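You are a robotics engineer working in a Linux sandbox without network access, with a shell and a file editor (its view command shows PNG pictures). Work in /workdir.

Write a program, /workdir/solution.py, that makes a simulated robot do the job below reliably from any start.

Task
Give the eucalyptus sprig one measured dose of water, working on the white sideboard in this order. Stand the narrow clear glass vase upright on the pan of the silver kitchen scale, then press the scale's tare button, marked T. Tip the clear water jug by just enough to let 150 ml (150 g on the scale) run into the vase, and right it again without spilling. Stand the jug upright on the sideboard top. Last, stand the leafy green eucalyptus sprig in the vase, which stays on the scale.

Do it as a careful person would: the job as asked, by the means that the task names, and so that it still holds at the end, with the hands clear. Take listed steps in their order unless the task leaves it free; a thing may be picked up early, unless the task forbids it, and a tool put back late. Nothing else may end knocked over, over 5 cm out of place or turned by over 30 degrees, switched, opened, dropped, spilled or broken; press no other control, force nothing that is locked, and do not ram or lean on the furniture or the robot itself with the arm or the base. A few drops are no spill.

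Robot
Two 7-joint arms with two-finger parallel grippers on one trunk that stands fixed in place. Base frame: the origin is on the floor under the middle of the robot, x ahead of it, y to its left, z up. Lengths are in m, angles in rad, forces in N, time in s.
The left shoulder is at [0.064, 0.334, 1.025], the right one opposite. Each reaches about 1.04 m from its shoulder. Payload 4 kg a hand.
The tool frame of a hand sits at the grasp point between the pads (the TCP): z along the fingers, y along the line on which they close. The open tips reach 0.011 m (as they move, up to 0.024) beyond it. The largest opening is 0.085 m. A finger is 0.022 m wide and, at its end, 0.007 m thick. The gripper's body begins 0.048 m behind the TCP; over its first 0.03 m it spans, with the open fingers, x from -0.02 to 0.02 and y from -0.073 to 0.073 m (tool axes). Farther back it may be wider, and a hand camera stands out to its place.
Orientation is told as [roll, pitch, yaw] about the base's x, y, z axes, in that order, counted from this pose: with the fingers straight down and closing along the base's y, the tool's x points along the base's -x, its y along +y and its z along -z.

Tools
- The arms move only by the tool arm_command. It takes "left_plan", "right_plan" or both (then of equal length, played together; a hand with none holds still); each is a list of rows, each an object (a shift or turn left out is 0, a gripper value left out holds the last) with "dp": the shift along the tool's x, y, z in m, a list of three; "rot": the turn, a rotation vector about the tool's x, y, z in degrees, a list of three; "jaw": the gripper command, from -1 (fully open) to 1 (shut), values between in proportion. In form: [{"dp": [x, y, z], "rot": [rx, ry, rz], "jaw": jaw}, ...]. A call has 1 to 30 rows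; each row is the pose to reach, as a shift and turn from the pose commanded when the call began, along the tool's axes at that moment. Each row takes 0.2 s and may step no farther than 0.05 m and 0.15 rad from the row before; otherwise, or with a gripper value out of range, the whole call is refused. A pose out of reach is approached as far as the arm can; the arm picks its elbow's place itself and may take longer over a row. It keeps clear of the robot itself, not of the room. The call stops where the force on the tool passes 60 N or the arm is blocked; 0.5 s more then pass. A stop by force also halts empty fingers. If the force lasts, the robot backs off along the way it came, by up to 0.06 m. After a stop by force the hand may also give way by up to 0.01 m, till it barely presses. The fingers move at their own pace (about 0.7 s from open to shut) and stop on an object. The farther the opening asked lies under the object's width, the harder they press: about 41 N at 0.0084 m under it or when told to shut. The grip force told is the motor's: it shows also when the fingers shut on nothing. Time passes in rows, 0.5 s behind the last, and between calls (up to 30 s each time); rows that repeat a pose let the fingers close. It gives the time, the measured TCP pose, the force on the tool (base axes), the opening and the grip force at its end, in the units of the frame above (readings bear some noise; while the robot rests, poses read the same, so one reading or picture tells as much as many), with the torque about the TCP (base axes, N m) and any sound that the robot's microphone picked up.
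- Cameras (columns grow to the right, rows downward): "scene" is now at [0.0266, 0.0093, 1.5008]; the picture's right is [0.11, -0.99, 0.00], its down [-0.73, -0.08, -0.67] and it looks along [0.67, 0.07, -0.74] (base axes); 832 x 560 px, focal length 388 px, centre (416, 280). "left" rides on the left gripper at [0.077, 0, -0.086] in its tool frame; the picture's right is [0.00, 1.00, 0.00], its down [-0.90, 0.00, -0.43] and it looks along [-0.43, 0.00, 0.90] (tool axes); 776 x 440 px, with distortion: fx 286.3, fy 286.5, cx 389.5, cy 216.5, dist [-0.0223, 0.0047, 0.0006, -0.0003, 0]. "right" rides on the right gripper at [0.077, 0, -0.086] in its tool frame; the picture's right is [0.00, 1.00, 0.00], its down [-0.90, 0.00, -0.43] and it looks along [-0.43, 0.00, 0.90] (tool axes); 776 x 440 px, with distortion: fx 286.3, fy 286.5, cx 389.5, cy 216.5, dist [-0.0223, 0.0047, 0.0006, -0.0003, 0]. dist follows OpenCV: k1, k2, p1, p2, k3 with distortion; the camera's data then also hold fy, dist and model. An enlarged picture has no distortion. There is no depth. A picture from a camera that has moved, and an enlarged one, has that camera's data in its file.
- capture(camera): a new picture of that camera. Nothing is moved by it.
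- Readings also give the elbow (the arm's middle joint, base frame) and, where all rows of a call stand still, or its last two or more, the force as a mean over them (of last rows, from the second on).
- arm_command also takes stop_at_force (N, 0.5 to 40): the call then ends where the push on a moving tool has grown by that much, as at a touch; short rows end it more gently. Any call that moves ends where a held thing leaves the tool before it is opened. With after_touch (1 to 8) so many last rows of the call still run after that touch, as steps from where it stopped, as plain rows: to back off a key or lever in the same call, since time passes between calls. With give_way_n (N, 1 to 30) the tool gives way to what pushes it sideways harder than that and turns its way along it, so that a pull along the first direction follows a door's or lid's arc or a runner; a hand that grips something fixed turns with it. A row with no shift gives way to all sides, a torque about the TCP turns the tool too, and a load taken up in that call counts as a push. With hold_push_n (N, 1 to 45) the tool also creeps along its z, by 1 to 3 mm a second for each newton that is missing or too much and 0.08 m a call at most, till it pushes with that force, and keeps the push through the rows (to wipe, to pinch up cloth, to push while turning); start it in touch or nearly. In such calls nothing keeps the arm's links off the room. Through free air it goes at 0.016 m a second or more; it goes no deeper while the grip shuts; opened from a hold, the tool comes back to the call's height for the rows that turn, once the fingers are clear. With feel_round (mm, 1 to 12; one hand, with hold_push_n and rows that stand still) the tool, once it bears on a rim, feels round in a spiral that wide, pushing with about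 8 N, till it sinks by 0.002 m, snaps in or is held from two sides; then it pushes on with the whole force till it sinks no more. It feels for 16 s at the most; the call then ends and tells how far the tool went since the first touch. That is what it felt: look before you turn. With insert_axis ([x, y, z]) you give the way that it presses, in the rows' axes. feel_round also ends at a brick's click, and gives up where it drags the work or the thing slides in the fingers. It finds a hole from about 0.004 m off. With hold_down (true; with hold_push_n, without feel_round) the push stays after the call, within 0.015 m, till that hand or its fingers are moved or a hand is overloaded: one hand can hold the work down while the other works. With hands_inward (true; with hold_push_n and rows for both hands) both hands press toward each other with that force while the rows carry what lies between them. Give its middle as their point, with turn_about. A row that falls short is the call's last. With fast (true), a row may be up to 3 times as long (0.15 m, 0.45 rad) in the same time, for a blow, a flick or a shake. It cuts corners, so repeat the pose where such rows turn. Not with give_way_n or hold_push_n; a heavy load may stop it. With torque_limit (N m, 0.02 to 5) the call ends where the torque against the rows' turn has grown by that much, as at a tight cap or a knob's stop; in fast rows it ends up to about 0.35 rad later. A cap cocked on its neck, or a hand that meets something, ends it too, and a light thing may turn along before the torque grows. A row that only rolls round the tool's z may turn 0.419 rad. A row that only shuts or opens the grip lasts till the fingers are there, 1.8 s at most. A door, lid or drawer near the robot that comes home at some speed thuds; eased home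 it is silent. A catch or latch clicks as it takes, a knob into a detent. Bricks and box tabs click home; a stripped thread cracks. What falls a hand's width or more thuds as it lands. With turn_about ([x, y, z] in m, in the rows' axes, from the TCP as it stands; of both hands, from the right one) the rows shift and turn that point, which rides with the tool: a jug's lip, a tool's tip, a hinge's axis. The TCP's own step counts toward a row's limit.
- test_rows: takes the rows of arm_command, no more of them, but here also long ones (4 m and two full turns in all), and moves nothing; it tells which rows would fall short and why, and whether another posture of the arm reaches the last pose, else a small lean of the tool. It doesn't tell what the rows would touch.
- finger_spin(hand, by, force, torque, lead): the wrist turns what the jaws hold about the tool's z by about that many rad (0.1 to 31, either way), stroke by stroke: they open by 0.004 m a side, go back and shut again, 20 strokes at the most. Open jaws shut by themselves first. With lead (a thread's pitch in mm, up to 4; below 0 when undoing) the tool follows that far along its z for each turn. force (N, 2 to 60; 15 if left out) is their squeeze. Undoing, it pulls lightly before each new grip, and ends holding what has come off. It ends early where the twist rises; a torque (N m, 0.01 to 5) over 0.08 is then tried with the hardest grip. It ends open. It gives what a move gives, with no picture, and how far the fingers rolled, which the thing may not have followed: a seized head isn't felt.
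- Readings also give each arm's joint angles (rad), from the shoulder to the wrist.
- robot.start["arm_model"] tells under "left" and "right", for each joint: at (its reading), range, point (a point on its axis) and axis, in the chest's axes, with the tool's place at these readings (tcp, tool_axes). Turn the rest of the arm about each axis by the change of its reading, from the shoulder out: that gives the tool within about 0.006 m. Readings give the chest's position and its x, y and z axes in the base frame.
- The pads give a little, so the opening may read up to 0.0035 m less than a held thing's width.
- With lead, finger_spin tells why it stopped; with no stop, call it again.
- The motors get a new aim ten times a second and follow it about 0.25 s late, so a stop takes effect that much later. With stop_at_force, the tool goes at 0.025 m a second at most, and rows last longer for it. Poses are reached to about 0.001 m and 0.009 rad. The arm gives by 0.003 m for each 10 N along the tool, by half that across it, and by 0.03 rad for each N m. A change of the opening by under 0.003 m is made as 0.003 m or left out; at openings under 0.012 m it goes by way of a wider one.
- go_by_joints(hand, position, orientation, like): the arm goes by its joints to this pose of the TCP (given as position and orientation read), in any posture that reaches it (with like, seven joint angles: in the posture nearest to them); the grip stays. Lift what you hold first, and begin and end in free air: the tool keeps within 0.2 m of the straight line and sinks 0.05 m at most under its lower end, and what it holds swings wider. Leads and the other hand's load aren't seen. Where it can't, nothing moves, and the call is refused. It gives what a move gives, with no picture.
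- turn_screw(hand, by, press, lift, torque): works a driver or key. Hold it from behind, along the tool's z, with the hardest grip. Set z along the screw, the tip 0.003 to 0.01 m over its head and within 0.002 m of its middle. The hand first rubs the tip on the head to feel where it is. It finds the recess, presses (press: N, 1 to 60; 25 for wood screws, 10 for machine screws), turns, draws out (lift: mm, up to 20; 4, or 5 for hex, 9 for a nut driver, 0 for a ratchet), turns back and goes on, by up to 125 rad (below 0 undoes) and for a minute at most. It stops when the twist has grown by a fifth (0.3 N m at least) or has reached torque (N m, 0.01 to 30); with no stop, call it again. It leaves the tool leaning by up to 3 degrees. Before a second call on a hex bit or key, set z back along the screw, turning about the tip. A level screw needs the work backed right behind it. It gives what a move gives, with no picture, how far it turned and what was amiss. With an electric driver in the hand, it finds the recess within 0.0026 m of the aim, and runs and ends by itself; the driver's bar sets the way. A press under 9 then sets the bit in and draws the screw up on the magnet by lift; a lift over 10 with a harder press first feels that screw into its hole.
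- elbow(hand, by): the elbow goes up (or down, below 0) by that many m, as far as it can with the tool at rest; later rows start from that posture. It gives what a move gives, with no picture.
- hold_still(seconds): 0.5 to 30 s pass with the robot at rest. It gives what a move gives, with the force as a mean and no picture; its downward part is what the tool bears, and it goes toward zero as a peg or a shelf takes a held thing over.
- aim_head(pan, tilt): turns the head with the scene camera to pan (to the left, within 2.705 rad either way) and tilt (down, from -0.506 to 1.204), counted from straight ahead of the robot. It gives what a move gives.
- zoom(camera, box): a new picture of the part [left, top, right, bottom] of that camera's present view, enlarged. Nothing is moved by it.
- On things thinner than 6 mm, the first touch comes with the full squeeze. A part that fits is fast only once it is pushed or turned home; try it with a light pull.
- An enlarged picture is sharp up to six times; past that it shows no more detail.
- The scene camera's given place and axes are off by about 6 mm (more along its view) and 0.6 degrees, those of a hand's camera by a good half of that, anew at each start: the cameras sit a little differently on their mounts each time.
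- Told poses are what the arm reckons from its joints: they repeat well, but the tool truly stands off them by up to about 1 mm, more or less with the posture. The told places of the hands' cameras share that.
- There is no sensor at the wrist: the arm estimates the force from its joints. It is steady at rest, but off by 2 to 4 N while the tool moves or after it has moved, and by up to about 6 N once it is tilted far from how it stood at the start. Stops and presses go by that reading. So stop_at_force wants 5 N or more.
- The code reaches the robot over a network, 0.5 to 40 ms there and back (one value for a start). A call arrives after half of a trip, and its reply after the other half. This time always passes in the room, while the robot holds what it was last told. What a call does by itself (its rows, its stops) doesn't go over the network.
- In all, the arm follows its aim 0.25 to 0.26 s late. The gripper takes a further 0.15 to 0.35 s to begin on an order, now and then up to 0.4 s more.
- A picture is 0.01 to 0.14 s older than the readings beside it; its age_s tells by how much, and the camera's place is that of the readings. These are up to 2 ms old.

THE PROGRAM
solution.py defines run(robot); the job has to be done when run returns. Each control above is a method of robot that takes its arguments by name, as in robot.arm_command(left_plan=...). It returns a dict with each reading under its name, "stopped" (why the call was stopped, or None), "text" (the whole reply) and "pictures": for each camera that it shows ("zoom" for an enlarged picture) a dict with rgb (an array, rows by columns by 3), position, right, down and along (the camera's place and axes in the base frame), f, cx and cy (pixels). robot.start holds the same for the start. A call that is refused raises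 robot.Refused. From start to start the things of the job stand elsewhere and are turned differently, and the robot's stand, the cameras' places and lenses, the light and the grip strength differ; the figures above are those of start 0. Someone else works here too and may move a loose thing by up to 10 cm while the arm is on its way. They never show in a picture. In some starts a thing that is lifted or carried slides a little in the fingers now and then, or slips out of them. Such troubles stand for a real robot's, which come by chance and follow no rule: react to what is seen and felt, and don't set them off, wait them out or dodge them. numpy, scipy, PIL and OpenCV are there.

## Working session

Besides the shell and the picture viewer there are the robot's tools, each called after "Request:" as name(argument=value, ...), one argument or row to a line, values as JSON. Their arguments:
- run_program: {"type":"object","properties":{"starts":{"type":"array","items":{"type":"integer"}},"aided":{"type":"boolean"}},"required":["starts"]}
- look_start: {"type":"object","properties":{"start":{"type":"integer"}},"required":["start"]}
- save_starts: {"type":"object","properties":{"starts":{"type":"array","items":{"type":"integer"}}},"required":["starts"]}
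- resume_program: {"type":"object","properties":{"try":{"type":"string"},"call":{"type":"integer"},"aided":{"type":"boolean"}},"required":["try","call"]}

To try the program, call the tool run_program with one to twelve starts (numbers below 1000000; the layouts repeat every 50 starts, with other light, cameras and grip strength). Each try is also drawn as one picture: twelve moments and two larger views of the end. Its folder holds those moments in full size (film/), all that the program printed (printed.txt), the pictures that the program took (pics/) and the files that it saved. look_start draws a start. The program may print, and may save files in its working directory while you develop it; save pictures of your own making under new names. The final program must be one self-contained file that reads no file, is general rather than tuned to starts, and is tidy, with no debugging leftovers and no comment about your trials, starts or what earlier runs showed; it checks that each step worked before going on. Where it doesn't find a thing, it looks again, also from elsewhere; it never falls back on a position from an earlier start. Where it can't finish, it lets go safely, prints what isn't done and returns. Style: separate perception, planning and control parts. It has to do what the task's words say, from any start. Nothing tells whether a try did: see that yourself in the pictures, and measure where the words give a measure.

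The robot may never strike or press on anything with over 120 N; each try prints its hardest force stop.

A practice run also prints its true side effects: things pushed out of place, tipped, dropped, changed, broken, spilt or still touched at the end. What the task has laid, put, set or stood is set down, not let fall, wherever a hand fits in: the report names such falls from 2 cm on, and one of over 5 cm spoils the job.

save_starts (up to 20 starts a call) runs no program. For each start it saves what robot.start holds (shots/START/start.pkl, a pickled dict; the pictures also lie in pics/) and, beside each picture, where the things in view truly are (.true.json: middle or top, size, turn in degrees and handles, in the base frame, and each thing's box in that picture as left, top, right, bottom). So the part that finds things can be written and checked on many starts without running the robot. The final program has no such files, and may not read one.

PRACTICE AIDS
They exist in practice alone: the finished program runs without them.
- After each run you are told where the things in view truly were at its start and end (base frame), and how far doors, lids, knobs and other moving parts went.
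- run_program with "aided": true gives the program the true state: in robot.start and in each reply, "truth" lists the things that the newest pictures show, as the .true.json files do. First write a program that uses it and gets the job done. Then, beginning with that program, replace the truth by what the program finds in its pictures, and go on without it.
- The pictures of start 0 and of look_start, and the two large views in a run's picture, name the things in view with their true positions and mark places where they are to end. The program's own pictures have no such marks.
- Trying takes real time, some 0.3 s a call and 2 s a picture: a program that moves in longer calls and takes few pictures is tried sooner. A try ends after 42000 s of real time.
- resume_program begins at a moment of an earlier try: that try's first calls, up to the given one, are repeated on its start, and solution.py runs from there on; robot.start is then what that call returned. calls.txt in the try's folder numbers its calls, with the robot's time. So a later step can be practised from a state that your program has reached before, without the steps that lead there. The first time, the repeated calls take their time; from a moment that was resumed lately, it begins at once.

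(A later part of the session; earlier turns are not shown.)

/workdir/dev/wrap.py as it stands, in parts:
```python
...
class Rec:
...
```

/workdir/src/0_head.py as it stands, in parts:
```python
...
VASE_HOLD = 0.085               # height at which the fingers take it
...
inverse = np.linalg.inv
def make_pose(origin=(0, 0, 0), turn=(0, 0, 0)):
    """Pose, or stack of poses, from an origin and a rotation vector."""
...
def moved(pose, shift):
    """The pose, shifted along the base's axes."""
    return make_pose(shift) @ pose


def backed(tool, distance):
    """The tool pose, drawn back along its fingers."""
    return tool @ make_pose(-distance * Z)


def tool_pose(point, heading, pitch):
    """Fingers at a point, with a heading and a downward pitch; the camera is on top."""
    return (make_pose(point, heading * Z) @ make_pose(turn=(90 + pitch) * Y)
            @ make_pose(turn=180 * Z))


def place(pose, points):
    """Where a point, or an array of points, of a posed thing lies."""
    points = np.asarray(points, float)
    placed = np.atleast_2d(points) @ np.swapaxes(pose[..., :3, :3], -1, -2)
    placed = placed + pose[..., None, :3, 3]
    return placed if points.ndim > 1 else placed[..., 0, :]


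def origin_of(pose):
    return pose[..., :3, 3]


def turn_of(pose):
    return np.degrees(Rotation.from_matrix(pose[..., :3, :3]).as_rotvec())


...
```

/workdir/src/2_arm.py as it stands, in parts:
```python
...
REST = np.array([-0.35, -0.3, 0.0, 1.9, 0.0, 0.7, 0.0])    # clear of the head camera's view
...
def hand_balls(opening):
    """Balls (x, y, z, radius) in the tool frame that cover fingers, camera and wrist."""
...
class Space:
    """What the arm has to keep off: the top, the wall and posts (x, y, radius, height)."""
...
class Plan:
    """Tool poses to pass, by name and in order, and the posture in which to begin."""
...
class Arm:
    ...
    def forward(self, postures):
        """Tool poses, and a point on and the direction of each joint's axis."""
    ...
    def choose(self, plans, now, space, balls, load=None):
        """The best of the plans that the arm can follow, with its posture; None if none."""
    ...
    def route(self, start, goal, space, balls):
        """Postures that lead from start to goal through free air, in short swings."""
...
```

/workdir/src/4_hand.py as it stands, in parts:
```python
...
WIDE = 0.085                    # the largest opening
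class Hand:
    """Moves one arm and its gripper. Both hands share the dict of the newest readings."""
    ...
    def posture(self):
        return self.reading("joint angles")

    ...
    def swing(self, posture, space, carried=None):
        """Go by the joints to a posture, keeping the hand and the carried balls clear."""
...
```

View /workdir/dev/v/a.png

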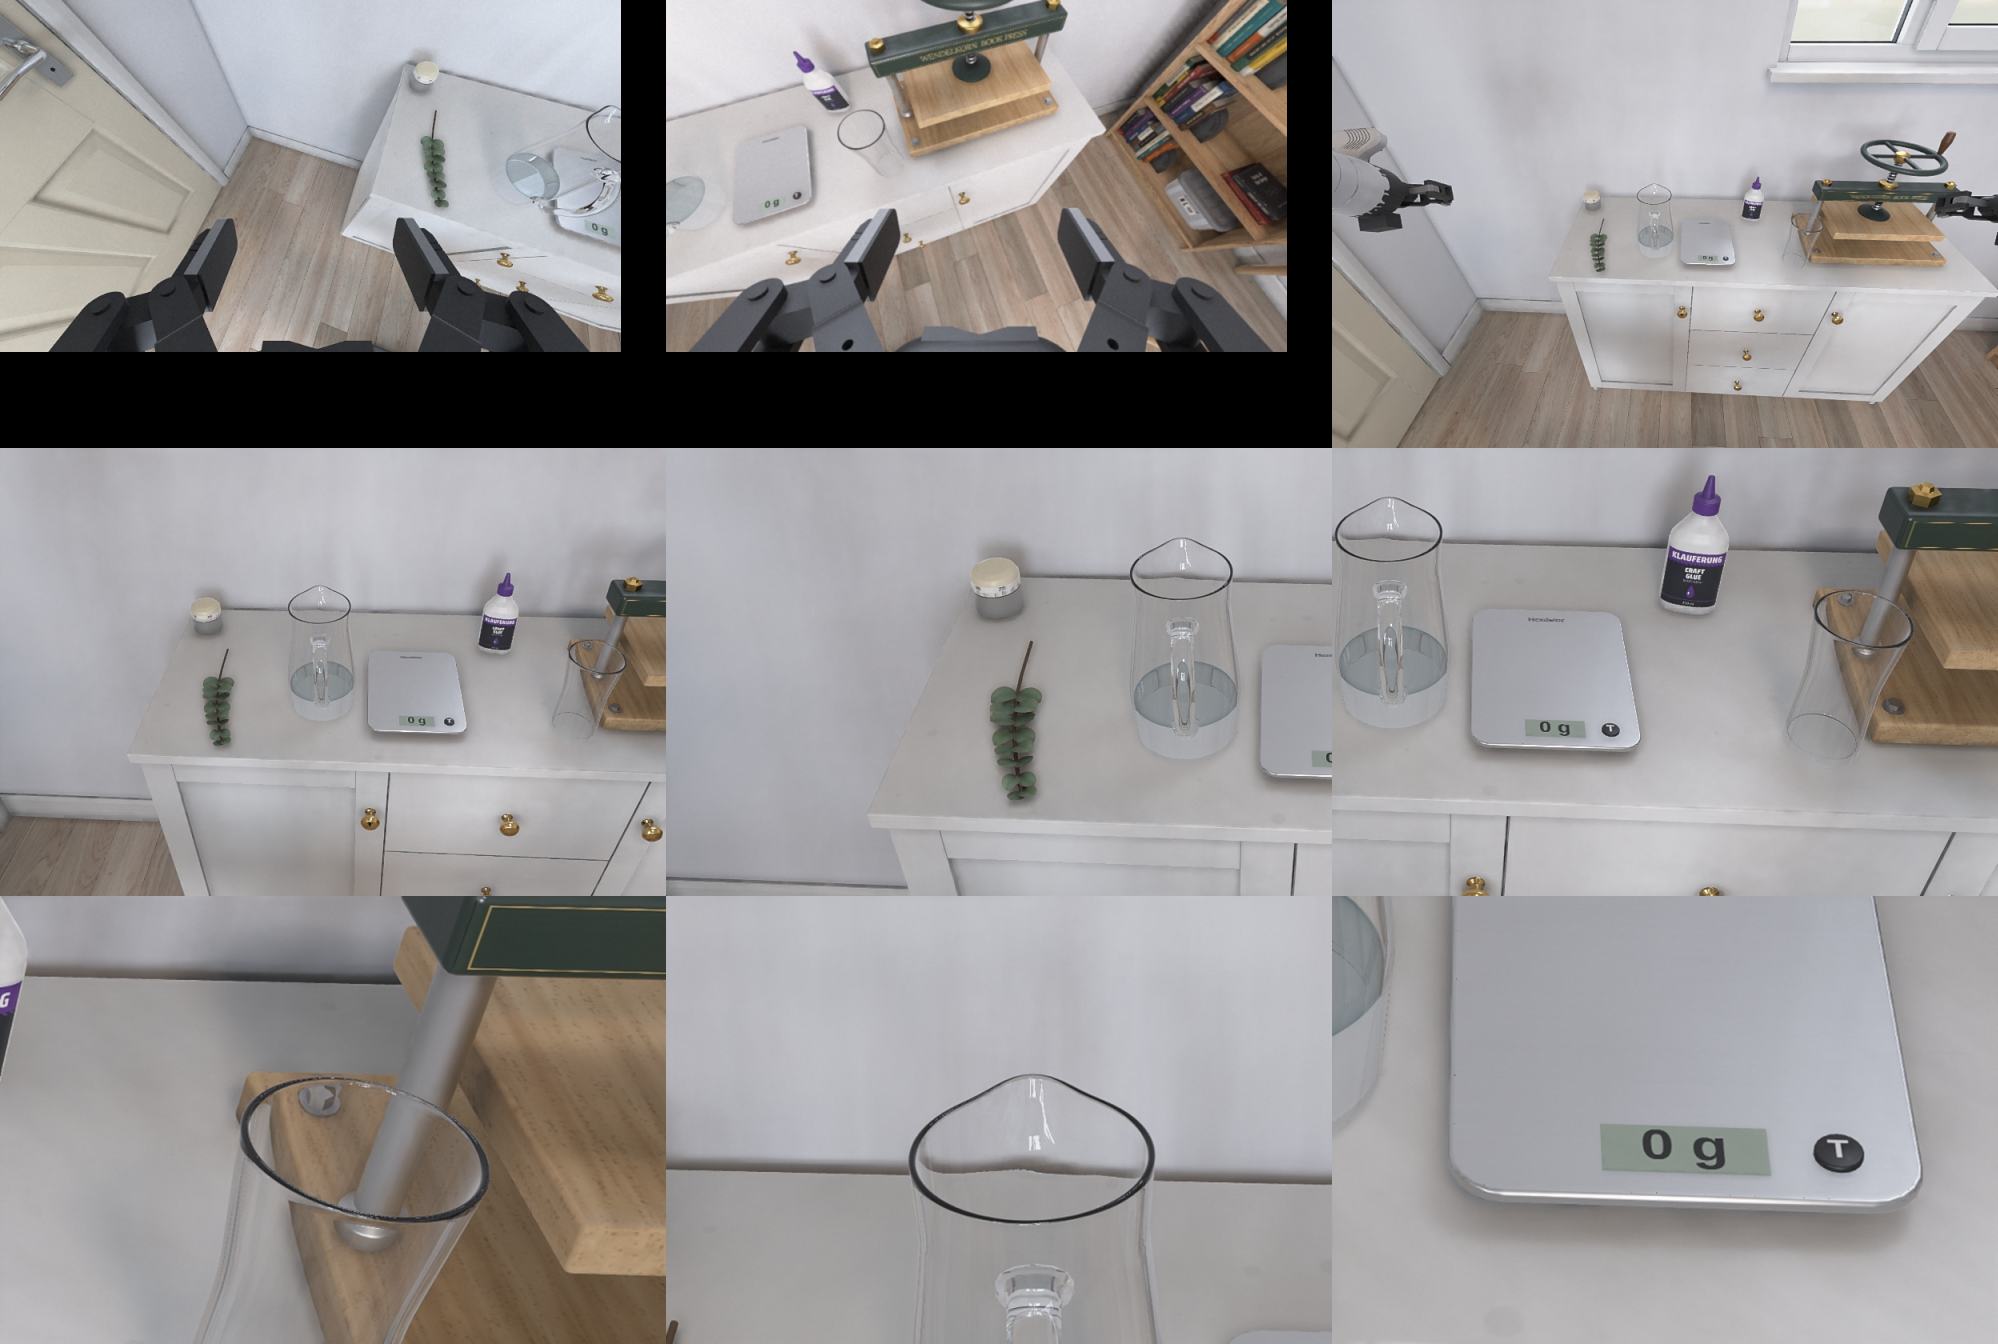

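Request:
run_program(
  starts=[51,52,53,54,55,56,57,58,60,61,62,63],
  aided=true,
)

```text
start 51: the program ran to its end; ended at 40 s after 26 calls; force stops 0; side effects: none; picture: runs/013_start51/film.png
truly, at the start (base frame, m): glass vase middle [0.735, -0.222, 0.9], turned -7.0 degrees; kitchen scale pan top [0.778, -0.022, 0.838], turned -90.0 degrees; kitchen scale tare button middle [0.674, -0.077, 0.839], slid to -0.0 (shut 0.0, open 0.002); water jug middle [0.84, 0.18, 0.925], turned -80.0 degrees; sideboard top top [0.812, -0.2, 0.82], turned -90.0 degrees; eucalyptus sprig middle [0.695, 0.319, 0.828], turned 85.0 degrees
truly, at the end (base frame, m): glass vase middle [0.735, -0.222, 0.9], turned -7.0 degrees; kitchen scale pan top [0.778, -0.022, 0.838], turned -90.0 degrees; kitchen scale tare button middle [0.674, -0.077, 0.839], slid to -0.0 (shut 0.0, open 0.002); water jug middle [0.84, 0.18, 0.925], turned -80.0 degrees; sideboard top top [0.812, -0.2, 0.82], turned -90.0 degrees; eucalyptus sprig middle [0.695, 0.319, 0.828], turned 85.0 degrees; press wheel middle [0.8, -0.555, 1.114], turned to 0.0 degrees (shut 0.0, open 2400.0); dial middle [0.96, 0.408, 0.868], turned to 0.0 degrees (shut 0.0, open 355.0); kitchen timer middle [0.96, 0.408, 0.837], turned 180.0 degrees; kitchen scale middle [0.76, -0.022, 0.829], turned -90.0 degrees
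truly, parts that move: kitchen scale tare button slides from 0 (shut) to 2 (open) mm: -0 at the start, -0 to -0 on the way, -0 at the end; press wheel turns from 0 (shut) to 2400 (open) degrees: 0 at the start, 0 to 0 on the way, 0 at the end; top sideboard drawer slides from 0 (shut) to 328 (open) mm: 0 at the start, 0 to 0 on the way, 0 at the end; press platen slides from 0 (shut) to 60 (open) mm: 0 at the start, 0 to 0 on the way, 0 at the end; dial turns from 0 (shut) to 355 (open) degrees: 0 at the start, 0 to 0 on the way, 0 at the end

start 52: the program ran to its end; ended at 44 s after 28 calls; force stops 0; side effects: none; picture: runs/013_start52/film.png
truly, at the start (base frame, m): glass vase middle [0.655, -0.258, 0.9], turned -59.0 degrees; kitchen scale pan top [0.688, -0.08, 0.838], turned -90.0 degrees; kitchen scale tare button middle [0.584, -0.135, 0.839], slid to -0.0 (shut 0.0, open 0.002); water jug middle [0.687, 0.193, 0.925], turned 177.0 degrees; sideboard top top [0.762, -0.2, 0.82], turned -90.0 degrees; eucalyptus sprig middle [0.657, 0.346, 0.828], turned -172.0 degrees
truly, at the end (base frame, m): glass vase middle [0.655, -0.258, 0.9], turned -59.0 degrees; kitchen scale pan top [0.688, -0.08, 0.838], turned -90.0 degrees; kitchen scale tare button middle [0.584, -0.135, 0.839], slid to -0.0 (shut 0.0, open 0.002); water jug middle [0.687, 0.193, 0.925], turned 177.0 degrees; sideboard top top [0.762, -0.2, 0.82], turned -90.0 degrees; eucalyptus sprig middle [0.657, 0.346, 0.828], turned -172.0 degrees; press wheel middle [0.75, -0.555, 1.114], turned to 0.0 degrees (shut 0.0, open 2400.0); dial middle [0.87, 0.35, 0.868], turned to 0.0 degrees (shut 0.0, open 355.0); kitchen timer middle [0.87, 0.35, 0.837],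 turned 180.0 degrees; press platen middle [0.75, -0.55, 0.925], slid to 0.0 (shut 0.0, open 0.06)
truly, parts that move: kitchen scale tare button slides from 0 (shut) to 2 (open) mm: -0 at the start, -0 to -0 on the way, -0 at the end; press wheel turns from 0 (shut) to 2400 (open) degrees: 0 at the start, 0 to 0 on the way, 0 at the end; press platen slides from 0 (shut) to 60 (open) mm: 0 at the start, 0 to 0 on the way, 0 at the end; top sideboard drawer slides from 0 (shut) to 328 (open) mm: 0 at the start, 0 to 0 on the way, 0 at the end; dial turns from 0 (shut) to 355 (open) degrees: 0 at the start, 0 to 0 on the way, 0 at the end

start 53: the program ran to its end; ended at 42 s after 27 calls; force stops 0; side effects: none; picture: runs/013_start53/film.png
truly, at the start (base frame, m): glass vase middle [0.771, -0.284, 0.9], turned -54.0 degrees; kitchen scale pan top [0.828, -0.085, 0.838], turned -90.0 degrees; kitchen scale tare button middle [0.724, -0.14, 0.839], slid to -0.0 (shut 0.0, open 0.002); water jug middle [0.891, 0.129, 0.925], turned -176.0 degrees; sideboard top top [0.862, -0.25, 0.82], turned -90.0 degrees; eucalyptus sprig middle [0.804, 0.279, 0.828], turned 169.0 degrees
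truly, at the end (base frame, m): glass vase middle [0.771, -0.284, 0.9], turned -54.0 degrees; kitchen scale pan top [0.828, -0.085, 0.838], turned -90.0 degrees; kitchen scale tare button middle [0.724, -0.14, 0.839], slid to -0.0 (shut 0.0, open 0.002); water jug middle [0.891, 0.129, 0.925], turned -176.0 degrees; sideboard top top [0.862, -0.25, 0.82], turned -90.0 degrees; eucalyptus sprig middle [0.804, 0.279, 0.828], turned 169.0 degrees; dial middle [1.01, 0.345, 0.868], turned to 0.0 degrees (shut 0.0, open 355.0); kitchen timer middle [1.01, 0.345, 0.837], turned 180.0 degrees; press wheel middle [0.85, -0.605, 1.114], turned to 0.0 degrees (shut 0.0, open 2400.0)
truly, parts that move: kitchen scale tare button slides from 0 (shut) to 2 (open) mm: -0 at the start, -0 to -0 on the way, -0 at the end; press wheel turns from 0 (shut) to 2400 (open) degrees: 0 at the start, 0 to 0 on the way, 0 at the end; top sideboard drawer slides from 0 (shut) to 328 (open) mm: 0 at the start, 0 to 0 on the way, 0 at the end; press platen slides from 0 (shut) to 60 (open) mm: 0 at the start, 0 to 0 on the way, 0 at the end; dial turns from 0 (shut) to 355 (open) degrees: 0 at the start, 0 to 0 on the way, 0 at the end

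start 54: the program ran to its end; ended at 40 s after 27 calls; force stops 0; side effects: none; picture: runs/013_start54/film.png
truly, at the start (base frame, m): glass vase middle [0.682, -0.24, 0.9], turned 168.0 degrees; kitchen scale pan top [0.778, 0.031, 0.838], turned -90.0 degrees; kitchen scale tare button middle [0.674, -0.024, 0.839], slid to -0.0 (shut 0.0, open 0.002); water jug middle [0.805, 0.259, 0.925], turned -142.0 degrees; sideboard top top [0.812, -0.15, 0.82], turned -90.0 degrees; eucalyptus sprig middle [0.727, 0.453, 0.828], turned -178.0 degrees
truly, at the end (base frame, m): glass vase middle [0.78, -0.24, 0.9], turned 163.0 degrees; kitchen scale pan top [0.778, 0.031, 0.838], turned -90.0 degrees; kitchen scale tare button middle [0.674, -0.024, 0.839], slid to -0.0 (shut 0.0, open 0.002); water jug middle [0.805, 0.259, 0.925], turned -142.0 degrees; sideboard top top [0.812, -0.15, 0.82], turned -90.0 degrees; eucalyptus sprig middle [0.727, 0.453, 0.828], turned -178.0 degrees; press wheel middle [0.8, -0.505, 1.114], turned to 0.0 degrees (shut 0.0, open 2400.0); dial middle [0.96, 0.461, 0.868], turned to 0.0 degrees (shut 0.0, open 355.0); kitchen timer middle [0.96, 0.461, 0.837], turned 180.0 degrees; press platen middle [0.8, -0.5, 0.925], slid to 0.0 (shut 0.0, open 0.06)
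truly, parts that move: kitchen scale tare button slides from 0 (shut) to 2 (open) mm: -0 at the start, -0 to -0 on the way, -0 at the end; press wheel turns from 0 (shut) to 2400 (open) degrees: 0 at the start, 0 to 0 on the way, 0 at the end; press platen slides from 0 (shut) to 60 (open) mm: 0 at the start, 0 to 0 on the way, 0 at the end; top sideboard drawer slides from 0 (shut) to 328 (open) mm: 0 at the start, 0 to 0 on the way, 0 at the end; dial turns from 0 (shut) to 355 (open) degrees: 0 at the start, 0 to 0 on the way, 0 at the end

start 55: the program ran to its end; ended at 42 s after 28 calls; force stops 0; side effects: none; picture: runs/013_start55/film.png
truly, at the start (base frame, m): glass vase middle [0.678, -0.189, 0.9], turned -27.0 degrees; kitchen scale pan top [0.728, -0.02, 0.838], turned -90.0 degrees; kitchen scale tare button middle [0.624, -0.075, 0.839], slid to -0.0 (shut 0.0, open 0.002); water jug middle [0.714, 0.209, 0.925], turned -9.0 degrees; eucalyptus sprig middle [0.673, 0.396, 0.828], turned 167.0 degrees
truly, at the end (base frame, m): glass vase middle [0.603, -0.2, 0.9], turned -25.0 degrees; kitchen scale pan top [0.728, -0.02, 0.838], turned -90.0 degrees; kitchen scale tare button middle [0.624, -0.075, 0.839], slid to -0.0 (shut 0.0, open 0.002); water jug middle [0.714, 0.209, 0.925], turned -9.0 degrees; sideboard top top [0.762, -0.2, 0.82], turned -90.0 degrees; eucalyptus sprig middle [0.673, 0.396, 0.828], turned 167.0 degrees; press wheel middle [0.75, -0.555, 1.114], turned to 0.0 degrees (shut 0.0, open 2400.0); dial middle [0.91, 0.41, 0.868], turned to 0.0 degrees (shut 0.0, open 355.0); kitchen timer middle [0.91, 0.41, 0.837], turned 180.0 degrees; press platen middle [0.75, -0.55, 0.925], slid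 to 0.0 (shut 0.0, open 0.06)
truly, parts that move: kitchen scale tare button slides from 0 (shut) to 2 (open) mm: -0 at the start, -0 to -0 on the way, -0 at the end; press wheel turns from 0 (shut) to 2400 (open) degrees: 0 at the start, 0 to 0 on the way, 0 at the end; press platen slides from 0 (shut) to 60 (open) mm: 0 at the start, 0 to 0 on the way, 0 at the end; top sideboard drawer slides from 0 (shut) to 328 (open) mm: 0 at the start, 0 to 0 on the way, 0 at the end; dial turns from 0 (shut) to 355 (open) degrees: 0 at the start, 0 to 0 on the way, 0 at the end

start 56: the program ran to its end; ended at 44 s after 28 calls; force stops 0; side effects: none; picture: runs/013_start56/film.png
truly, at the start (base frame, m): glass vase middle [0.725, -0.195, 0.9], turned 154.0 degrees; kitchen scale pan top [0.878, -0.03, 0.838], turned -90.0 degrees; kitchen scale tare button middle [0.774, -0.085, 0.839], slid to -0.0 (shut 0.0, open 0.002); water jug middle [0.917, 0.163, 0.925], turned 86.0 degrees; sideboard top top [0.862, -0.15, 0.82], turned -90.0 degrees; eucalyptus sprig middle [0.799, 0.436, 0.828], turned -6.0 degrees
truly, at the end (base frame, m): glass vase middle [0.795, -0.241, 0.9], turned 153.0 degrees; kitchen scale pan top [0.878, -0.03, 0.838], turned -90.0 degrees; kitchen scale tare button middle [0.774, -0.085, 0.839], slid to -0.0 (shut 0.0, open 0.002); water jug middle [0.917, 0.163, 0.925], turned 86.0 degrees; sideboard top top [0.862, -0.15, 0.82], turned -90.0 degrees; eucalyptus sprig middle [0.799, 0.436, 0.828], turned -6.0 degrees; press wheel middle [0.85, -0.505, 1.114], turned to 0.0 degrees (shut 0.0, open 2400.0); dial middle [1.06, 0.4, 0.868], turned to 0.0 degrees (shut 0.0, open 355.0); kitchen timer middle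 [1.06, 0.4, 0.837], turned 180.0 degrees
truly, parts that move: kitchen scale tare button slides from 0 (shut) to 2 (open) mm: -0 at the start, -0 to -0 on the way, -0 at the end; press wheel turns from 0 (shut) to 2400 (open) degrees: 0 at the start, 0 to 0 on the way, 0 at the end; top sideboard drawer slides from 0 (shut) to 328 (open) mm: 0 at the start, 0 to 0 on the way, 0 at the end; press platen slides from 0 (shut) to 60 (open) mm: 0 at the start, 0 to 0 on the way, 0 at the end; dial turns from 0 (shut) to 355 (open) degrees: 0 at the start, 0 to 0 on the way, 0 at the end

start 57: the program ran to its end; ended at 40 s after 27 calls; force stops 0; side effects: none; picture: runs/013_start57/film.png
truly, at the start (base frame, m): glass vase middle [0.685, -0.309, 0.9], turned 125.0 degrees; kitchen scale pan top [0.772, -0.08, 0.838], turned -90.0 degrees; kitchen scale tare button middle [0.668, -0.135, 0.839], slid to -0.0 (shut 0.0, open 0.002); water jug middle [0.83, 0.156, 0.925], turned -123.0 degrees; sideboard top top [0.862, -0.2, 0.82], turned -90.0 degrees; eucalyptus sprig middle [0.739, 0.357, 0.828], turned 176.0 degrees
truly, at the end (base frame, m): glass vase middle [0.685, -0.309, 0.9], turned 125.0 degrees; kitchen scale pan top [0.772, -0.08, 0.838], turned -90.0 degrees; kitchen scale tare button middle [0.668, -0.135, 0.839], slid to -0.0 (shut 0.0, open 0.002); water jug middle [0.83, 0.156, 0.925], turned -123.0 degrees; sideboard top top [0.862, -0.2, 0.82], turned -90.0 degrees; eucalyptus sprig middle [0.739, 0.357, 0.828], turned 176.0 degrees; dial middle [0.954, 0.35, 0.868], turned to 0.0 degrees (shut 0.0, open 355.0); kitchen timer middle [0.954, 0.35, 0.837], turned -180.0 degrees; press wheel middle [0.85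, -0.555, 1.114], turned to 0.0 degrees (shut 0.0, open 2400.0)
truly, parts that move: kitchen scale tare button slides from 0 (shut) to 2 (open) mm: -0 at the start, -0 to -0 on the way, -0 at the end; press wheel turns from 0 (shut) to 2400 (open) degrees: 0 at the start, 0 to 0 on the way, 0 at the end; press platen slides from 0 (shut) to 60 (open) mm: 0 at the start, 0 to 0 on the way, 0 at the end; top sideboard drawer slides from 0 (shut) to 328 (open) mm: 0 at the start, 0 to 0 on the way, 0 at the end; dial turns from 0 (shut) to 355 (open) degrees: 0 at the start, 0 to 0 on the way, 0 at the end

start 58: the program crashed; ended at 16 s after 13 calls; force stops 0; side effects: none; picture: runs/013_start58/film.png
truly, at the start (base frame, m): glass vase middle [0.629, -0.24, 0.9], turned 84.0 degrees; kitchen scale pan top [0.73, -0.03, 0.838], turned -90.0 degrees; kitchen scale tare button middle [0.626, -0.085, 0.839], slid to -0.0 (shut 0.0, open 0.002); water jug middle [0.798, 0.16, 0.925], turned -158.0 degrees; sideboard top top [0.812, -0.15, 0.82], turned -90.0 degrees; eucalyptus sprig middle [0.731, 0.405, 0.828], turned 135.0 degrees
truly, at the end (base frame, m): glass vase middle [0.629, -0.24, 0.9], turned 84.0 degrees; kitchen scale pan top [0.73, -0.03, 0.838], turned -90.0 degrees; kitchen scale tare button middle [0.626, -0.085, 0.839], slid to -0.0 (shut 0.0, open 0.002); water jug middle [0.798, 0.16, 0.925], turned -158.0 degrees; sideboard top top [0.812, -0.15, 0.82], turned -90.0 degrees; eucalyptus sprig middle [0.731, 0.405, 0.828], turned 135.0 degrees; press wheel middle [0.8, -0.505, 1.114], turned to 0.0 degrees (shut 0.0, open 2400.0); press platen middle [0.8, -0.5, 0.925], slid to 0.0 (shut 0.0, open 0.06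)
truly, parts that move: kitchen scale tare button slides from 0 (shut) to 2 (open) mm: -0 at the start, -0 to -0 on the way, -0 at the end; press wheel turns from 0 (shut) to 2400 (open) degrees: 0 at the start, 0 to 0 on the way, 0 at the end; press platen slides from 0 (shut) to 60 (open) mm: 0 at the start, 0 to 0 on the way, 0 at the end
Traceback (most recent call last):
  File "solution.py", line 513, in run
    Rh.swing(pl.posture,space); cap('right','vase'); V=true_pose(robot.truth,'vase'); zoom('right',place(V,.16*Z),.14,'vase')
    ~~~~~~~~^^^^^^^^^^^^^^^^^^
  File "solution.py", line 453, in swing
    self.readings.update(self.robot.go_by_joints(
                         ~~~~~~~~~~~~~~~~~~~~~~~^
  File "solution.py", line 473, in call
    try: d=getattr(s._r,name)(**kw)
           ~~~~~~~~~~~~~~~~~~^^^^^^
Refused: it found no way there; nothing moved

start 60: the program ran to its end; ended at 50 s after 29 calls; force stops 0; side effects: none; picture: runs/013_start60/film.png
truly, at the start (base frame, m): glass vase middle [0.661, -0.336, 0.9], turned 144.0 degrees; kitchen scale pan top [0.778, -0.17, 0.838], turned -90.0 degrees; kitchen scale tare button middle [0.674, -0.225, 0.839], slid to -0.0 (shut 0.0, open 0.002); water jug middle [0.773, 0.037, 0.925], turned -55.0 degrees; sideboard top top [0.812, -0.25, 0.82], turned -90.0 degrees; eucalyptus sprig middle [0.696, 0.303, 0.828], turned 135.0 degrees
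truly, at the end (base frame, m): glass vase middle [0.661, -0.336, 0.9], turned 144.0 degrees; kitchen scale pan top [0.778, -0.17, 0.838], turned -90.0 degrees; kitchen scale tare button middle [0.674, -0.225, 0.839], slid to -0.0 (shut 0.0, open 0.002); water jug middle [0.773, 0.037, 0.925], turned -55.0 degrees; sideboard top top [0.812, -0.25, 0.82], turned -90.0 degrees; eucalyptus sprig middle [0.696, 0.303, 0.828], turned 135.0 degrees; press wheel middle [0.8, -0.605, 1.114], turned to 0.0 degrees (shut 0.0, open 2400.0); dial middle [0.96, 0.26, 0.868], turned to 0.0 degrees (shut 0.0, open 355.0); kitchen timer middle [0.96, 0.26, 0.837], turned 180.0 degrees
truly, parts that move: kitchen scale tare button slides from 0 (shut) to 2 (open) mm: -0 at the start, -0 to -0 on the way, -0 at the end; press wheel turns from 0 (shut) to 2400 (open) degrees: 0 at the start, 0 to 0 on the way, 0 at the end; press platen slides from 0 (shut) to 60 (open) mm: 0 at the start, 0 to 0 on the way, 0 at the end; top sideboard drawer slides from 0 (shut) to 328 (open) mm: 0 at the start, 0 to 0 on the way, 0 at the end; dial turns from 0 (shut) to 355 (open) degrees: 0 at the start, 0 to 0 on the way, 0 at the end

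start 61: the program ran to its end; ended at 40 s after 26 calls; force stops 0; side effects: none; picture: runs/013_start61/film.png
truly, at the start (base frame, m): glass vase middle [0.75, -0.335, 0.9], turned 173.0 degrees; kitchen scale pan top [0.792, -0.13, 0.838], turned -90.0 degrees; kitchen scale tare button middle [0.688, -0.185, 0.839], slid to -0.0 (shut 0.0, open 0.002); water jug middle [0.884, 0.113, 0.925], turned 126.0 degrees; sideboard top top [0.862, -0.25, 0.82], turned -90.0 degrees; eucalyptus sprig middle [0.757, 0.324, 0.828], turned 171.0 degrees
truly, at the end (base frame, m): glass vase middle [0.75, -0.335, 0.9], turned 173.0 degrees; kitchen scale pan top [0.792, -0.13, 0.838], turned -90.0 degrees; kitchen scale tare button middle [0.688, -0.185, 0.839], slid to -0.0 (shut 0.0, open 0.002); water jug middle [0.884, 0.113, 0.925], turned 126.0 degrees; sideboard top top [0.862, -0.25, 0.82], turned -90.0 degrees; eucalyptus sprig middle [0.757, 0.324, 0.828], turned 171.0 degrees; dial middle [0.974, 0.3, 0.868], turned to 0.0 degrees (shut 0.0, open 355.0); kitchen timer middle [0.974, 0.3, 0.837], turned 180.0 degrees; press wheel middle [0.85, -0.605, 1.114], turned to 0.0 degrees (shut 0.0, open 2400.0)
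truly, parts that move: kitchen scale tare button slides from 0 (shut) to 2 (open) mm: -0 at the start, -0 to -0 on the way, -0 at the end; press wheel turns from 0 (shut) to 2400 (open) degrees: 0 at the start, 0 to 0 on the way, 0 at the end; press platen slides from 0 (shut) to 60 (open) mm: 0 at the start, 0 to 0 on the way, 0 at the end; top sideboard drawer slides from 0 (shut) to 328 (open) mm: 0 at the start, 0 to 0 on the way, 0 at the end; dial turns from 0 (shut) to 355 (open) degrees: 0 at the start, 0 to 0 on the way, 0 at the end

start 62: the program ran to its end; ended at 41 s after 27 calls; force stops 0; side effects: none; picture: runs/013_start62/film.png
truly, at the start (base frame, m): glass vase middle [0.745, -0.277, 0.9], turned -174.0 degrees; kitchen scale pan top [0.778, -0.005, 0.838], turned -90.0 degrees; kitchen scale tare button middle [0.674, -0.06, 0.839], slid to -0.0 (shut 0.0, open 0.002); water jug middle [0.811, 0.198, 0.925], turned 53.0 degrees; sideboard top top [0.812, -0.2, 0.82], turned -90.0 degrees; eucalyptus sprig middle [0.764, 0.392, 0.828], turned 180.0 degrees
truly, at the end (base frame, m): glass vase middle [0.745, -0.277, 0.9], turned -174.0 degrees; kitchen scale pan top [0.778, -0.005, 0.838], turned -90.0 degrees; kitchen scale tare button middle [0.674, -0.06, 0.839], slid to -0.0 (shut 0.0, open 0.002); water jug middle [0.811, 0.198, 0.925], turned 53.0 degrees; sideboard top top [0.812, -0.2, 0.82], turned -90.0 degrees; eucalyptus sprig middle [0.764, 0.392, 0.828], turned 180.0 degrees; dial middle [0.96, 0.425, 0.868], turned to 0.0 degrees (shut 0.0, open 355.0); press wheel middle [0.8, -0.555, 1.114], turned to 0.0 degrees (shut 0.0, open 2400.0); kitchen timer middle [0.96, 0.425, 0.837],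 turned 180.0 degrees
truly, parts that move: kitchen scale tare button slides from 0 (shut) to 2 (open) mm: -0 at the start, -0 to -0 on the way, -0 at the end; press wheel turns from 0 (shut) to 2400 (open) degrees: 0 at the start, 0 to 0 on the way, 0 at the end; press platen slides from 0 (shut) to 60 (open) mm: 0 at the start, 0 to 0 on the way, 0 at the end; top sideboard drawer slides from 0 (shut) to 328 (open) mm: 0 at the start, 0 to 0 on the way, 0 at the end; dial turns from 0 (shut) to 355 (open) degrees: 0 at the start, 0 to 0 on the way, 0 at the end

start 63: the program ran to its end; ended at 43 s after 29 calls; force stops 0; side effects: none; picture: runs/013_start63/film.png
truly, at the start (base frame, m): glass vase middle [0.59, -0.18, 0.9], turned -89.0 degrees; kitchen scale pan top [0.728, 0.003, 0.838], turned -90.0 degrees; kitchen scale tare button middle [0.624, -0.052, 0.839], slid to -0.0 (shut 0.0, open 0.002); water jug middle [0.811, 0.222, 0.925], turned -71.0 degrees; sideboard top top [0.762, -0.15, 0.82], turned -90.0 degrees; eucalyptus sprig middle [0.719, 0.407, 0.828], turned -169.0 degrees
truly, at the end (base frame, m): glass vase middle [0.59, -0.18, 0.9], turned -89.0 degrees; kitchen scale pan top [0.728, 0.003, 0.838], turned -90.0 degrees; kitchen scale tare button middle [0.624, -0.052, 0.839], slid to -0.0 (shut 0.0, open 0.002); water jug middle [0.811, 0.222, 0.925], turned -71.0 degrees; sideboard top top [0.762, -0.15, 0.82], turned -90.0 degrees; eucalyptus sprig middle [0.719, 0.407, 0.828], turned -169.0 degrees; press wheel middle [0.75, -0.505, 1.114], turned to 0.0 degrees (shut 0.0, open 2400.0); dial middle [0.91, 0.433, 0.868], turned to 0.0 degrees (shut 0.0, open 355.0); kitchen timer middle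 [0.91, 0.433, 0.837], turned 180.0 degrees; press platen middle [0.75, -0.5, 0.925], slid to 0.0 (shut 0.0, open 0.06)
truly, parts that move: kitchen scale tare button slides from 0 (shut) to 2 (open) mm: -0 at the start, -0 to -0 on the way, -0 at the end; press wheel turns from 0 (shut) to 2400 (open) degrees: 0 at the start, 0 to 0 on the way, 0 at the end; press platen slides from 0 (shut) to 60 (open) mm: 0 at the start, 0 to 0 on the way, 0 at the end; top sideboard drawer slides from 0 (shut) to 328 (open) mm: 0 at the start, 0 to 0 on the way, 0 at the end; dial turns from 0 (shut) to 355 (open) degrees: 0 at the start, 0 to 0 on the way, 0 at the end
```

```bash
cd /workdir; for s in 54 55 56; do echo == $s; grep -v "capture\|zoom" runs/013_start$s/log.txt | cut -c1-150 | paste - - | head -9 | cut -c1-215; done; tail -4 runs/013_start58/log.txt; cat runs/013_start58/log.txt | head -8 | cut -c1-250
```

```text
== 54
1 t=1.1 aim_head {'pan': 0.05, 'tilt': 0.68} p=[0.3634, 0.0977, 1.1909] q=[0.57, 0.18, -0.1, 1.2, 0.02, 1.77, 2.47]  w=0.0851 g=0.0 F=[0.0, -0.1, 0.4]	      vase [0.682, -0.24, 0.9] y168.0 t0 | jug [0.805, 0.259, 0.
2 t=9.0 go_by_joints {'hand': 'left'} p=[0.4556, 0.4728, 1.2115] q=[-0.37, -0.3, -0.01, 1.9, -0.01, 0.7, 0.01] [-0.35, -0.3, 0.0, 1.9, 0.0, 0.7, 0.0] 	      vase [0.682, -0.24, 0.9] y168.0 t0 | jug [0.805, 0.259, 0.
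3 t=16.3 go_by_joints {'hand': 'right'} p=[0.4553, -0.4734, 1.2115] q=[-0.31, -0.3, 0.03, 1.9, 0.03, 0.7, -0.02] [-0.35, -0.3, 0.0, 1.9, 0.0, 0.7, 0.0	      vase [0.682, -0.24, 0.9] y168.0 t0 | jug [0.805, 0.259, 0.
13 t=18.8 go_by_joints {'hand': 'right'} p=[0.5369, -0.2955, 1.196] q=[-0.1, -0.22, -0.11, 2.07, -0.32, 0.25, 0.14] [-0.11, -0.22, -0.12, 2.07, -0.32,	      vase [0.682, -0.24, 0.9] y168.0 t0 | jug [0.805, 0.259, 0.
14 t=23.1 go_by_joints {'hand': 'right'} p=[0.5924, -0.2238, 0.9969] q=[0.2, 0.45, -0.45, 2.28, -1.0, -0.99, 0.53] [0.17, 0.46, -0.48, 2.28, -1.0, -1.	      vase [0.78, -0.24, 0.9] y163.0 t0 | jug [0.805, 0.259, 0.9
17 t=26.8 go_by_joints {'hand': 'right'} p=[0.5195, -0.0236, 1.0244] q=[0.31, 0.43, -0.76, 1.78, -1.99, -0.96, 1.49] [0.31, 0.43, -0.77, 1.77, -1.99, 	      vase [0.78, -0.24, 0.9] y163.0 t0 | jug [0.805, 0.259, 0.9
20 t=30.7 go_by_joints {'hand': 'right'} p=[0.6487, -0.1466, 1.2655] q=[-0.04, 0.06, -0.4, 1.84, -0.98, -0.13, 0.73] [-0.02, 0.06, -0.38, 1.84, -0.99,	      vase [0.78, -0.24, 0.9] y163.0 t0 | jug [0.805, 0.259, 0.9
21 t=34.3 go_by_joints {'hand': 'right'} p=[0.4549, -0.4734, 1.2107] q=[-0.35, -0.3, 0.01, 1.9, -0.0, 0.7, 0.01] [-0.35, -0.3, 0.0, 1.9, 0.0, 0.7, 0.0	      vase [0.78, -0.24, 0.9] y163.0 t0 | jug [0.805, 0.259, 0.9
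22 t=37.2 go_by_joints {'hand': 'left'} p=[0.7665, 0.2856, 1.0899] q=[-0.27, 0.46, -0.38, 1.68, 0.05, -0.01, 0.14] [-0.28, 0.46, -0.39, 1.68, 0.08, -0	      vase [0.78, -0.24, 0.9] y163.0 t0 | jug [0.805, 0.259, 0.9
== 55
1 t=1.1 aim_head {'pan': 0.05, 'tilt': 0.68} p=[0.341, 0.1598, 1.1908] q=[0.45, 0.05, -0.09, 1.35, 0.0, 1.75, 2.59]  w=0.0853 g=0.0 F=[0.0, -0.2, 0.0]	      vase [0.678, -0.189, 0.9] y-27.0 t0 | jug [0.714, 0.209, 0
2 t=9.3 go_by_joints {'hand': 'left'} p=[0.456, 0.4727, 1.2119] q=[-0.36, -0.3, -0.0, 1.9, -0.02, 0.7, 0.02] [-0.35, -0.3, 0.0, 1.9, 0.0, 0.7, 0.0] w=	      vase [0.678, -0.189, 0.9] y-27.0 t0 | jug [0.714, 0.209, 0
3 t=17.6 go_by_joints {'hand': 'right'} p=[0.4552, -0.4731, 1.2113] q=[-0.35, -0.3, 0.0, 1.9, 0.0, 0.7, 0.0] [-0.35, -0.3, 0.0, 1.9, 0.0, 0.7, 0.0] w=	      vase [0.678, -0.189, 0.9] y-27.0 t0 | jug [0.714, 0.209, 0
13 t=20.7 go_by_joints {'hand': 'right'} p=[0.5401, -0.3825, 1.3103] q=[-0.06, -0.32, 0.04, 2.08, -0.49, -0.01, 0.13] [-0.04, -0.32, 0.06, 2.08, -0.56	      vase [0.678, -0.189, 0.9] y-27.0 t0 | jug [0.714, 0.209, 0
14 t=23.8 go_by_joints {'hand': 'right'} p=[0.5886, -0.173, 0.9967] q=[0.7, 0.44, 0.03, 2.22, -1.11, -0.85, 0.46] [0.69, 0.44, 0.01, 2.22, -1.12, -0.8	      vase [0.603, -0.2, 0.9] y-25.0 t0 | jug [0.714, 0.209, 0.9
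17 t=27.8 go_by_joints {'hand': 'right'} p=[0.4697, -0.0749, 1.0248] q=[0.66, 0.18, -0.26, 1.99, -2.19, -0.74, 1.58] [0.69, 0.18, -0.22, 1.99, -2.2, -	      vase [0.603, -0.2, 0.9] y-25.0 t0 | jug [0.714, 0.209, 0.9
20 t=31.9 go_by_joints {'hand': 'right'} p=[0.606, -0.1733, 1.2522] q=[0.19, -0.06, -0.09, 1.95, -1.16, -0.02, 0.86] [0.16, -0.06, -0.13, 1.95, -1.09,	      vase [0.603, -0.2, 0.9] y-25.0 t0 | jug [0.714, 0.209, 0.9
21 t=35.6 go_by_joints {'hand': 'right'} p=[0.4553, -0.4732, 1.2112] q=[-0.34, -0.3, 0.01, 1.9, -0.0, 0.7, 0.01] [-0.35, -0.3, 0.0, 1.9, 0.0, 0.7, 0.0	      vase [0.603, -0.2, 0.9] y-25.0 t0 | jug [0.714, 0.209, 0.9
22 t=38.8 go_by_joints {'hand': 'left'} p=[0.6286, 0.2239, 1.0893] q=[0.27, 0.15, 0.09, 2.09, 0.0, -0.14, -0.02] [0.25, 0.15, 0.07, 2.09, -0.01, -0.15	      vase [0.603, -0.2, 0.9] y-25.0 t0 | jug [0.714, 0.209, 0.9
== 56
1 t=1.2 aim_head {'pan': 0.05, 'tilt': 0.68} p=[0.3549, 0.1252, 1.1909] q=[0.58, 0.12, -0.03, 1.26, 0.0, 1.76, 2.53]  w=0.0851 g=0.0 F=[0.0, -0.1, -0.	      vase [0.725, -0.195, 0.9] y154.0 t0 | jug [0.917, 0.163, 0
2 t=9.2 go_by_joints {'hand': 'left'} p=[0.4558, 0.4724, 1.2109] q=[-0.34, -0.3, 0.01, 1.9, 0.0, 0.7, 0.0] [-0.35, -0.3, 0.0, 1.9, 0.0, 0.7, 0.0] w=0.	      vase [0.725, -0.195, 0.9] y154.0 t0 | jug [0.917, 0.163, 0
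3 t=16.4 go_by_joints {'hand': 'right'} p=[0.4551, -0.4732, 1.2111] q=[-0.34, -0.3, 0.0, 1.9, 0.01, 0.7, -0.0] [-0.35, -0.3, 0.0, 1.9, 0.0, 0.7, 0.0] 	      vase [0.725, -0.195, 0.9] y154.0 t0 | jug [0.917, 0.163, 0
13 t=21.7 go_by_joints {'hand': 'right'} p=[0.6359, -0.1792, 0.9968] q=[0.66, 0.48, 0.11, 2.12, -1.05, -0.74, 0.48] [0.66, 0.49, 0.1, 2.11, -1.06, -0.	      vase [0.795, -0.241, 0.9] y153.0 t0 | jug [0.917, 0.163, 0
16 t=24.1 go_by_joints {'hand': 'right'} p=[0.6122, -0.1659, 1.0354] q=[0.62, 0.33, 0.01, 1.99, -1.59, -0.63, 0.93] [0.61, 0.33, -0.0, 1.99, -1.59, -0	      vase [0.795, -0.241, 0.9] y153.0 t0 | jug [0.917, 0.163, 0
17 t=27.8 go_by_joints {'hand': 'right'} p=[0.6201, -0.085, 1.0246] q=[0.5, 0.4, -0.13, 1.68, -2.33, -0.61, 1.96] [0.55, 0.39, -0.06, 1.68, -2.39, -0.	      vase [0.795, -0.241, 0.9] y153.0 t0 | jug [0.917, 0.163, 0
20 t=32.0 go_by_joints {'hand': 'right'} p=[0.6722, -0.2298, 1.2737] q=[0.1, 0.05, -0.04, 1.79, -1.34, 0.05, 1.15] [0.08, 0.05, -0.07, 1.79, -1.16, 0.	      vase [0.795, -0.241, 0.9] y153.0 t0 | jug [0.917, 0.163, 0
21 t=36.6 go_by_joints {'hand': 'right'} p=[0.4553, -0.4725, 1.2111] q=[-0.34, -0.3, 0.01, 1.91, 0.0, 0.69, 0.0] [-0.35, -0.3, 0.0, 1.9, 0.0, 0.7, 0.0	      vase [0.795, -0.241, 0.9] y153.0 t0 | jug [0.917, 0.163, 0
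22 t=39.8 go_by_joints {'hand': 'left'} p=[0.8561, 0.1461, 1.0898] q=[0.29, 0.65, 0.08, 1.29, 0.19, 0.16, -0.26] [0.28, 0.65, 0.06, 1.29, 0.21, 0.16, 	      vase [0.795, -0.241, 0.9] y153.0 t0 | jug [0.917, 0.163, 0
10 zoom {'camera': 'scene', 'box': [499, 263, 626, 349]} vase real 0.8
11 zoom {'camera': 'scene', 'box': [296, 181, 419, 264]} jug real 0.5
12 zoom {'camera': 'scene', 'box': [392, 315, 506, 392]} scale real 0.5
REFUSED go_by_joints it found no way there; nothing moved {'hand': 'right', 'position': [0.6129746822344607, -0.4235926181861909, 1.3320689609252825], 'orientation': [-2.101142155232778, 1.2878562214652525, 0.6633482249617828], 'like': [-0.11463365679263413, 0.0033701308743840225, -0.1993584666769091, 2.0914675516093117, -0.6817737983725093, -0.80956486432
1 t=1.1 aim_head {'pan': 0.05, 'tilt': 0.68} p=[0.364, 0.0947, 1.1908] q=[0.6, 0.18, -0.07, 1.19, 0.01, 1.77, 2.48]  w=0.0851 g=0.0 F=[0.1, -0.1, -0.1]   real 0.9
      vase [0.629, -0.24, 0.9] y84.0 t0 | jug [0.798, 0.16, 0.925] y-158.0 t0 | sprig [0.731, 0.405, 0.828] y135.0 t0
2 t=8.9 go_by_joints {'hand': 'left'} p=[0.4556, 0.4729, 1.2117] q=[-0.35, -0.3, 0.0, 1.89, -0.01, 0.71, 0.02] [-0.35, -0.3, 0.0, 1.9, 0.0, 0.7, 0.0] w=0.0851 g=0.1 F=[2.3, -2.3, 1.8]   real 5.9
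      vase [0.629, -0.24, 0.9] y84.0 t0 | jug [0.798, 0.16, 0.925] y-158.0 t0 | sprig [0.731, 0.405, 0.828] y135.0 t0
3 t=16.1 go_by_joints {'hand': 'right'} p=[0.4552, -0.473, 1.2112] q=[-0.34, -0.3, 0.01, 1.9, 0.01, 0.7, -0.01] [-0.35, -0.3, 0.0, 1.9, 0.0, 0.7, 0.0] w=0.0851 g=0.1 F=[-1.7, -1.4, -1.5]   real 5.7
      vase [0.629, -0.24, 0.9] y84.0 t0 | jug [0.798, 0.16, 0.925] y-158.0 t0 | sprig [0.731, 0.405, 0.828] y135.0 t0
4 capture {'camera': 'left'} rest real 1.1
5 capture {'camera': 'right'} rest real 0.8
```

```bash
cd /workdir; cat > dev/t1.py <<'EOF'
def run(robot):
    robot=Rec(robot); rd=dict(robot.start); Lh,Rh=Hand(robot,'left',rd),Hand(robot,'right',rd)
    free=Space(2.0,np.zeros((0,4)))
    Rh.swing(REST,free)
    V=make_pose((.629,-.24,.82))
    space=Space(2.0,np.array([[*V[:2,3],.045,.98]]))
    pl=Rh.arm.choose([Plan({'a':moved(backed(tool_pose(place(V,VASE_HOLD*Z),h,25),.1),.05*Z)},abs(h+10)/20) for h in range(-50,20,10)],Rh.posture,space,hand_balls(WIDE))
    print(pl.posture.round(2), Rh.arm.low,Rh.arm.high)
    st=Rh.arm.route(Rh.posture,pl.posture,space,hand_balls(WIDE)); print(np.round(st,2))
    q0=Rh.posture
    pts=[q0+(st[0]-q0)*s for s in (.25,.5,.75,.9,1)]+st[1:]
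    for stage in pts:
        tool = Rh.arm.forward(stage[None])[0][0] @ make_pose(turn=180 * Y)
        angles = Rotation.from_matrix(tool[:3, :3]).as_euler("xyz")
        try:
            rd.update(robot.go_by_joints(hand='right', position=origin_of(tool).tolist(), orientation=angles.tolist(), like=stage.tolist())); print('ok',Rh.posture.round(2))
        except robot.Refused as e:
            print('ref',e,stage.round(2))
            step=inverse(Rh.pose)@Rh.arm.forward(stage[None])[0][0]
            print(robot.test_rows(right_plan=[{"dp": origin_of(step).tolist(), "rot": turn_of(step).tolist()}])['text'][:500])
EOF
cat src/0_head.py src/2_arm.py src/4_hand.py dev/wrap.py dev/t1.py > solution.py
```

```text
(no output)
```

Request:
run_program(
  starts=[58],
  aided=true,
)

```text
start 58: the program ran to its end; ended at 18 s after 7 calls; force stops 0; side effects: none; picture: runs/014_start58/film.png
truly, at the start (base frame, m): glass vase middle [0.629, -0.24, 0.9], turned 84.0 degrees; kitchen scale pan top [0.73, -0.03, 0.838], turned -90.0 degrees; kitchen scale tare button middle [0.626, -0.085, 0.839], slid to -0.0 (shut 0.0, open 0.002); water jug middle [0.798, 0.16, 0.925], turned -158.0 degrees; sideboard top top [0.812, -0.15, 0.82], turned -90.0 degrees; eucalyptus sprig middle [0.731, 0.405, 0.828], turned 135.0 degrees
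truly, at the end (base frame, m): glass vase middle [0.629, -0.24, 0.9], turned 84.0 degrees; kitchen scale pan top [0.73, -0.03, 0.838], turned -90.0 degrees; kitchen scale tare button middle [0.626, -0.085, 0.839], slid to -0.0 (shut 0.0, open 0.002); water jug middle [0.798, 0.16, 0.925], turned -158.0 degrees; sideboard top top [0.812, -0.15, 0.82], turned -90.0 degrees; eucalyptus sprig middle [0.731, 0.405, 0.828], turned 135.0 degrees; kitchen scale middle [0.712, -0.03, 0.829], turned -90.0 degrees; glue bottle middle [0.862, -0.2, 0.907], turned -100.0 degrees; press platen middle [0.8, -0.5, 0.925], slid to 0.0 (shut 0.0, open 0.06); press wheel middle [0.8, -0.505, 1.114], turned to 0.0 degrees (shut 0.0, open 2400.0); top sideboard drawer middle [0.744, -0.15, 0.646], slid to 0.0 (shut 0.0, open 0.328)
truly, parts that move: kitchen scale tare button slides from 0 (shut) to 2 (open) mm: -0 at the start, -0 to -0 on the way, -0 at the end; press wheel turns from 0 (shut) to 2400 (open) degrees: 0 at the start, 0 to 0 on the way, 0 at the end; press platen slides from 0 (shut) to 60 (open) mm: 0 at the start, 0 to 0 on the way, 0 at the end; top sideboard drawer slides from 0 (shut) to 328 (open) mm: 0 at the start, 0 to 0 on the way, 0 at the end
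[ 0.33  0.49 -0.58  2.25 -1.36 -1.25  0.56] [-3.05433 -2.19911 -3.05433  0.03491 -3.05433 -2.04204 -3.05433] [3.05433 2.19911 3.05433 2.53073 3.05433 2.04204 3.05433]
[[-0.11  0.   -0.2   2.09 -0.68 -0.81  0.34]
 [ 0.33  0.49 -0.58  2.25 -1.36 -1.25  0.56]]
ok [-0.27 -0.22 -0.04  1.94 -0.15  0.33  0.06]
ok [-0.28 -0.15 -0.15  1.99 -0.22 -0.04  0.05]
ok [-0.19 -0.07 -0.16  2.04 -0.51 -0.42  0.25]
ok [-0.17 -0.03 -0.21  2.07 -0.59 -0.65  0.28]
ok [-0.15  0.   -0.23  2.09 -0.68 -0.8   0.34]
ok [ 0.32  0.5  -0.61  2.26 -1.35 -1.26  0.56]
```

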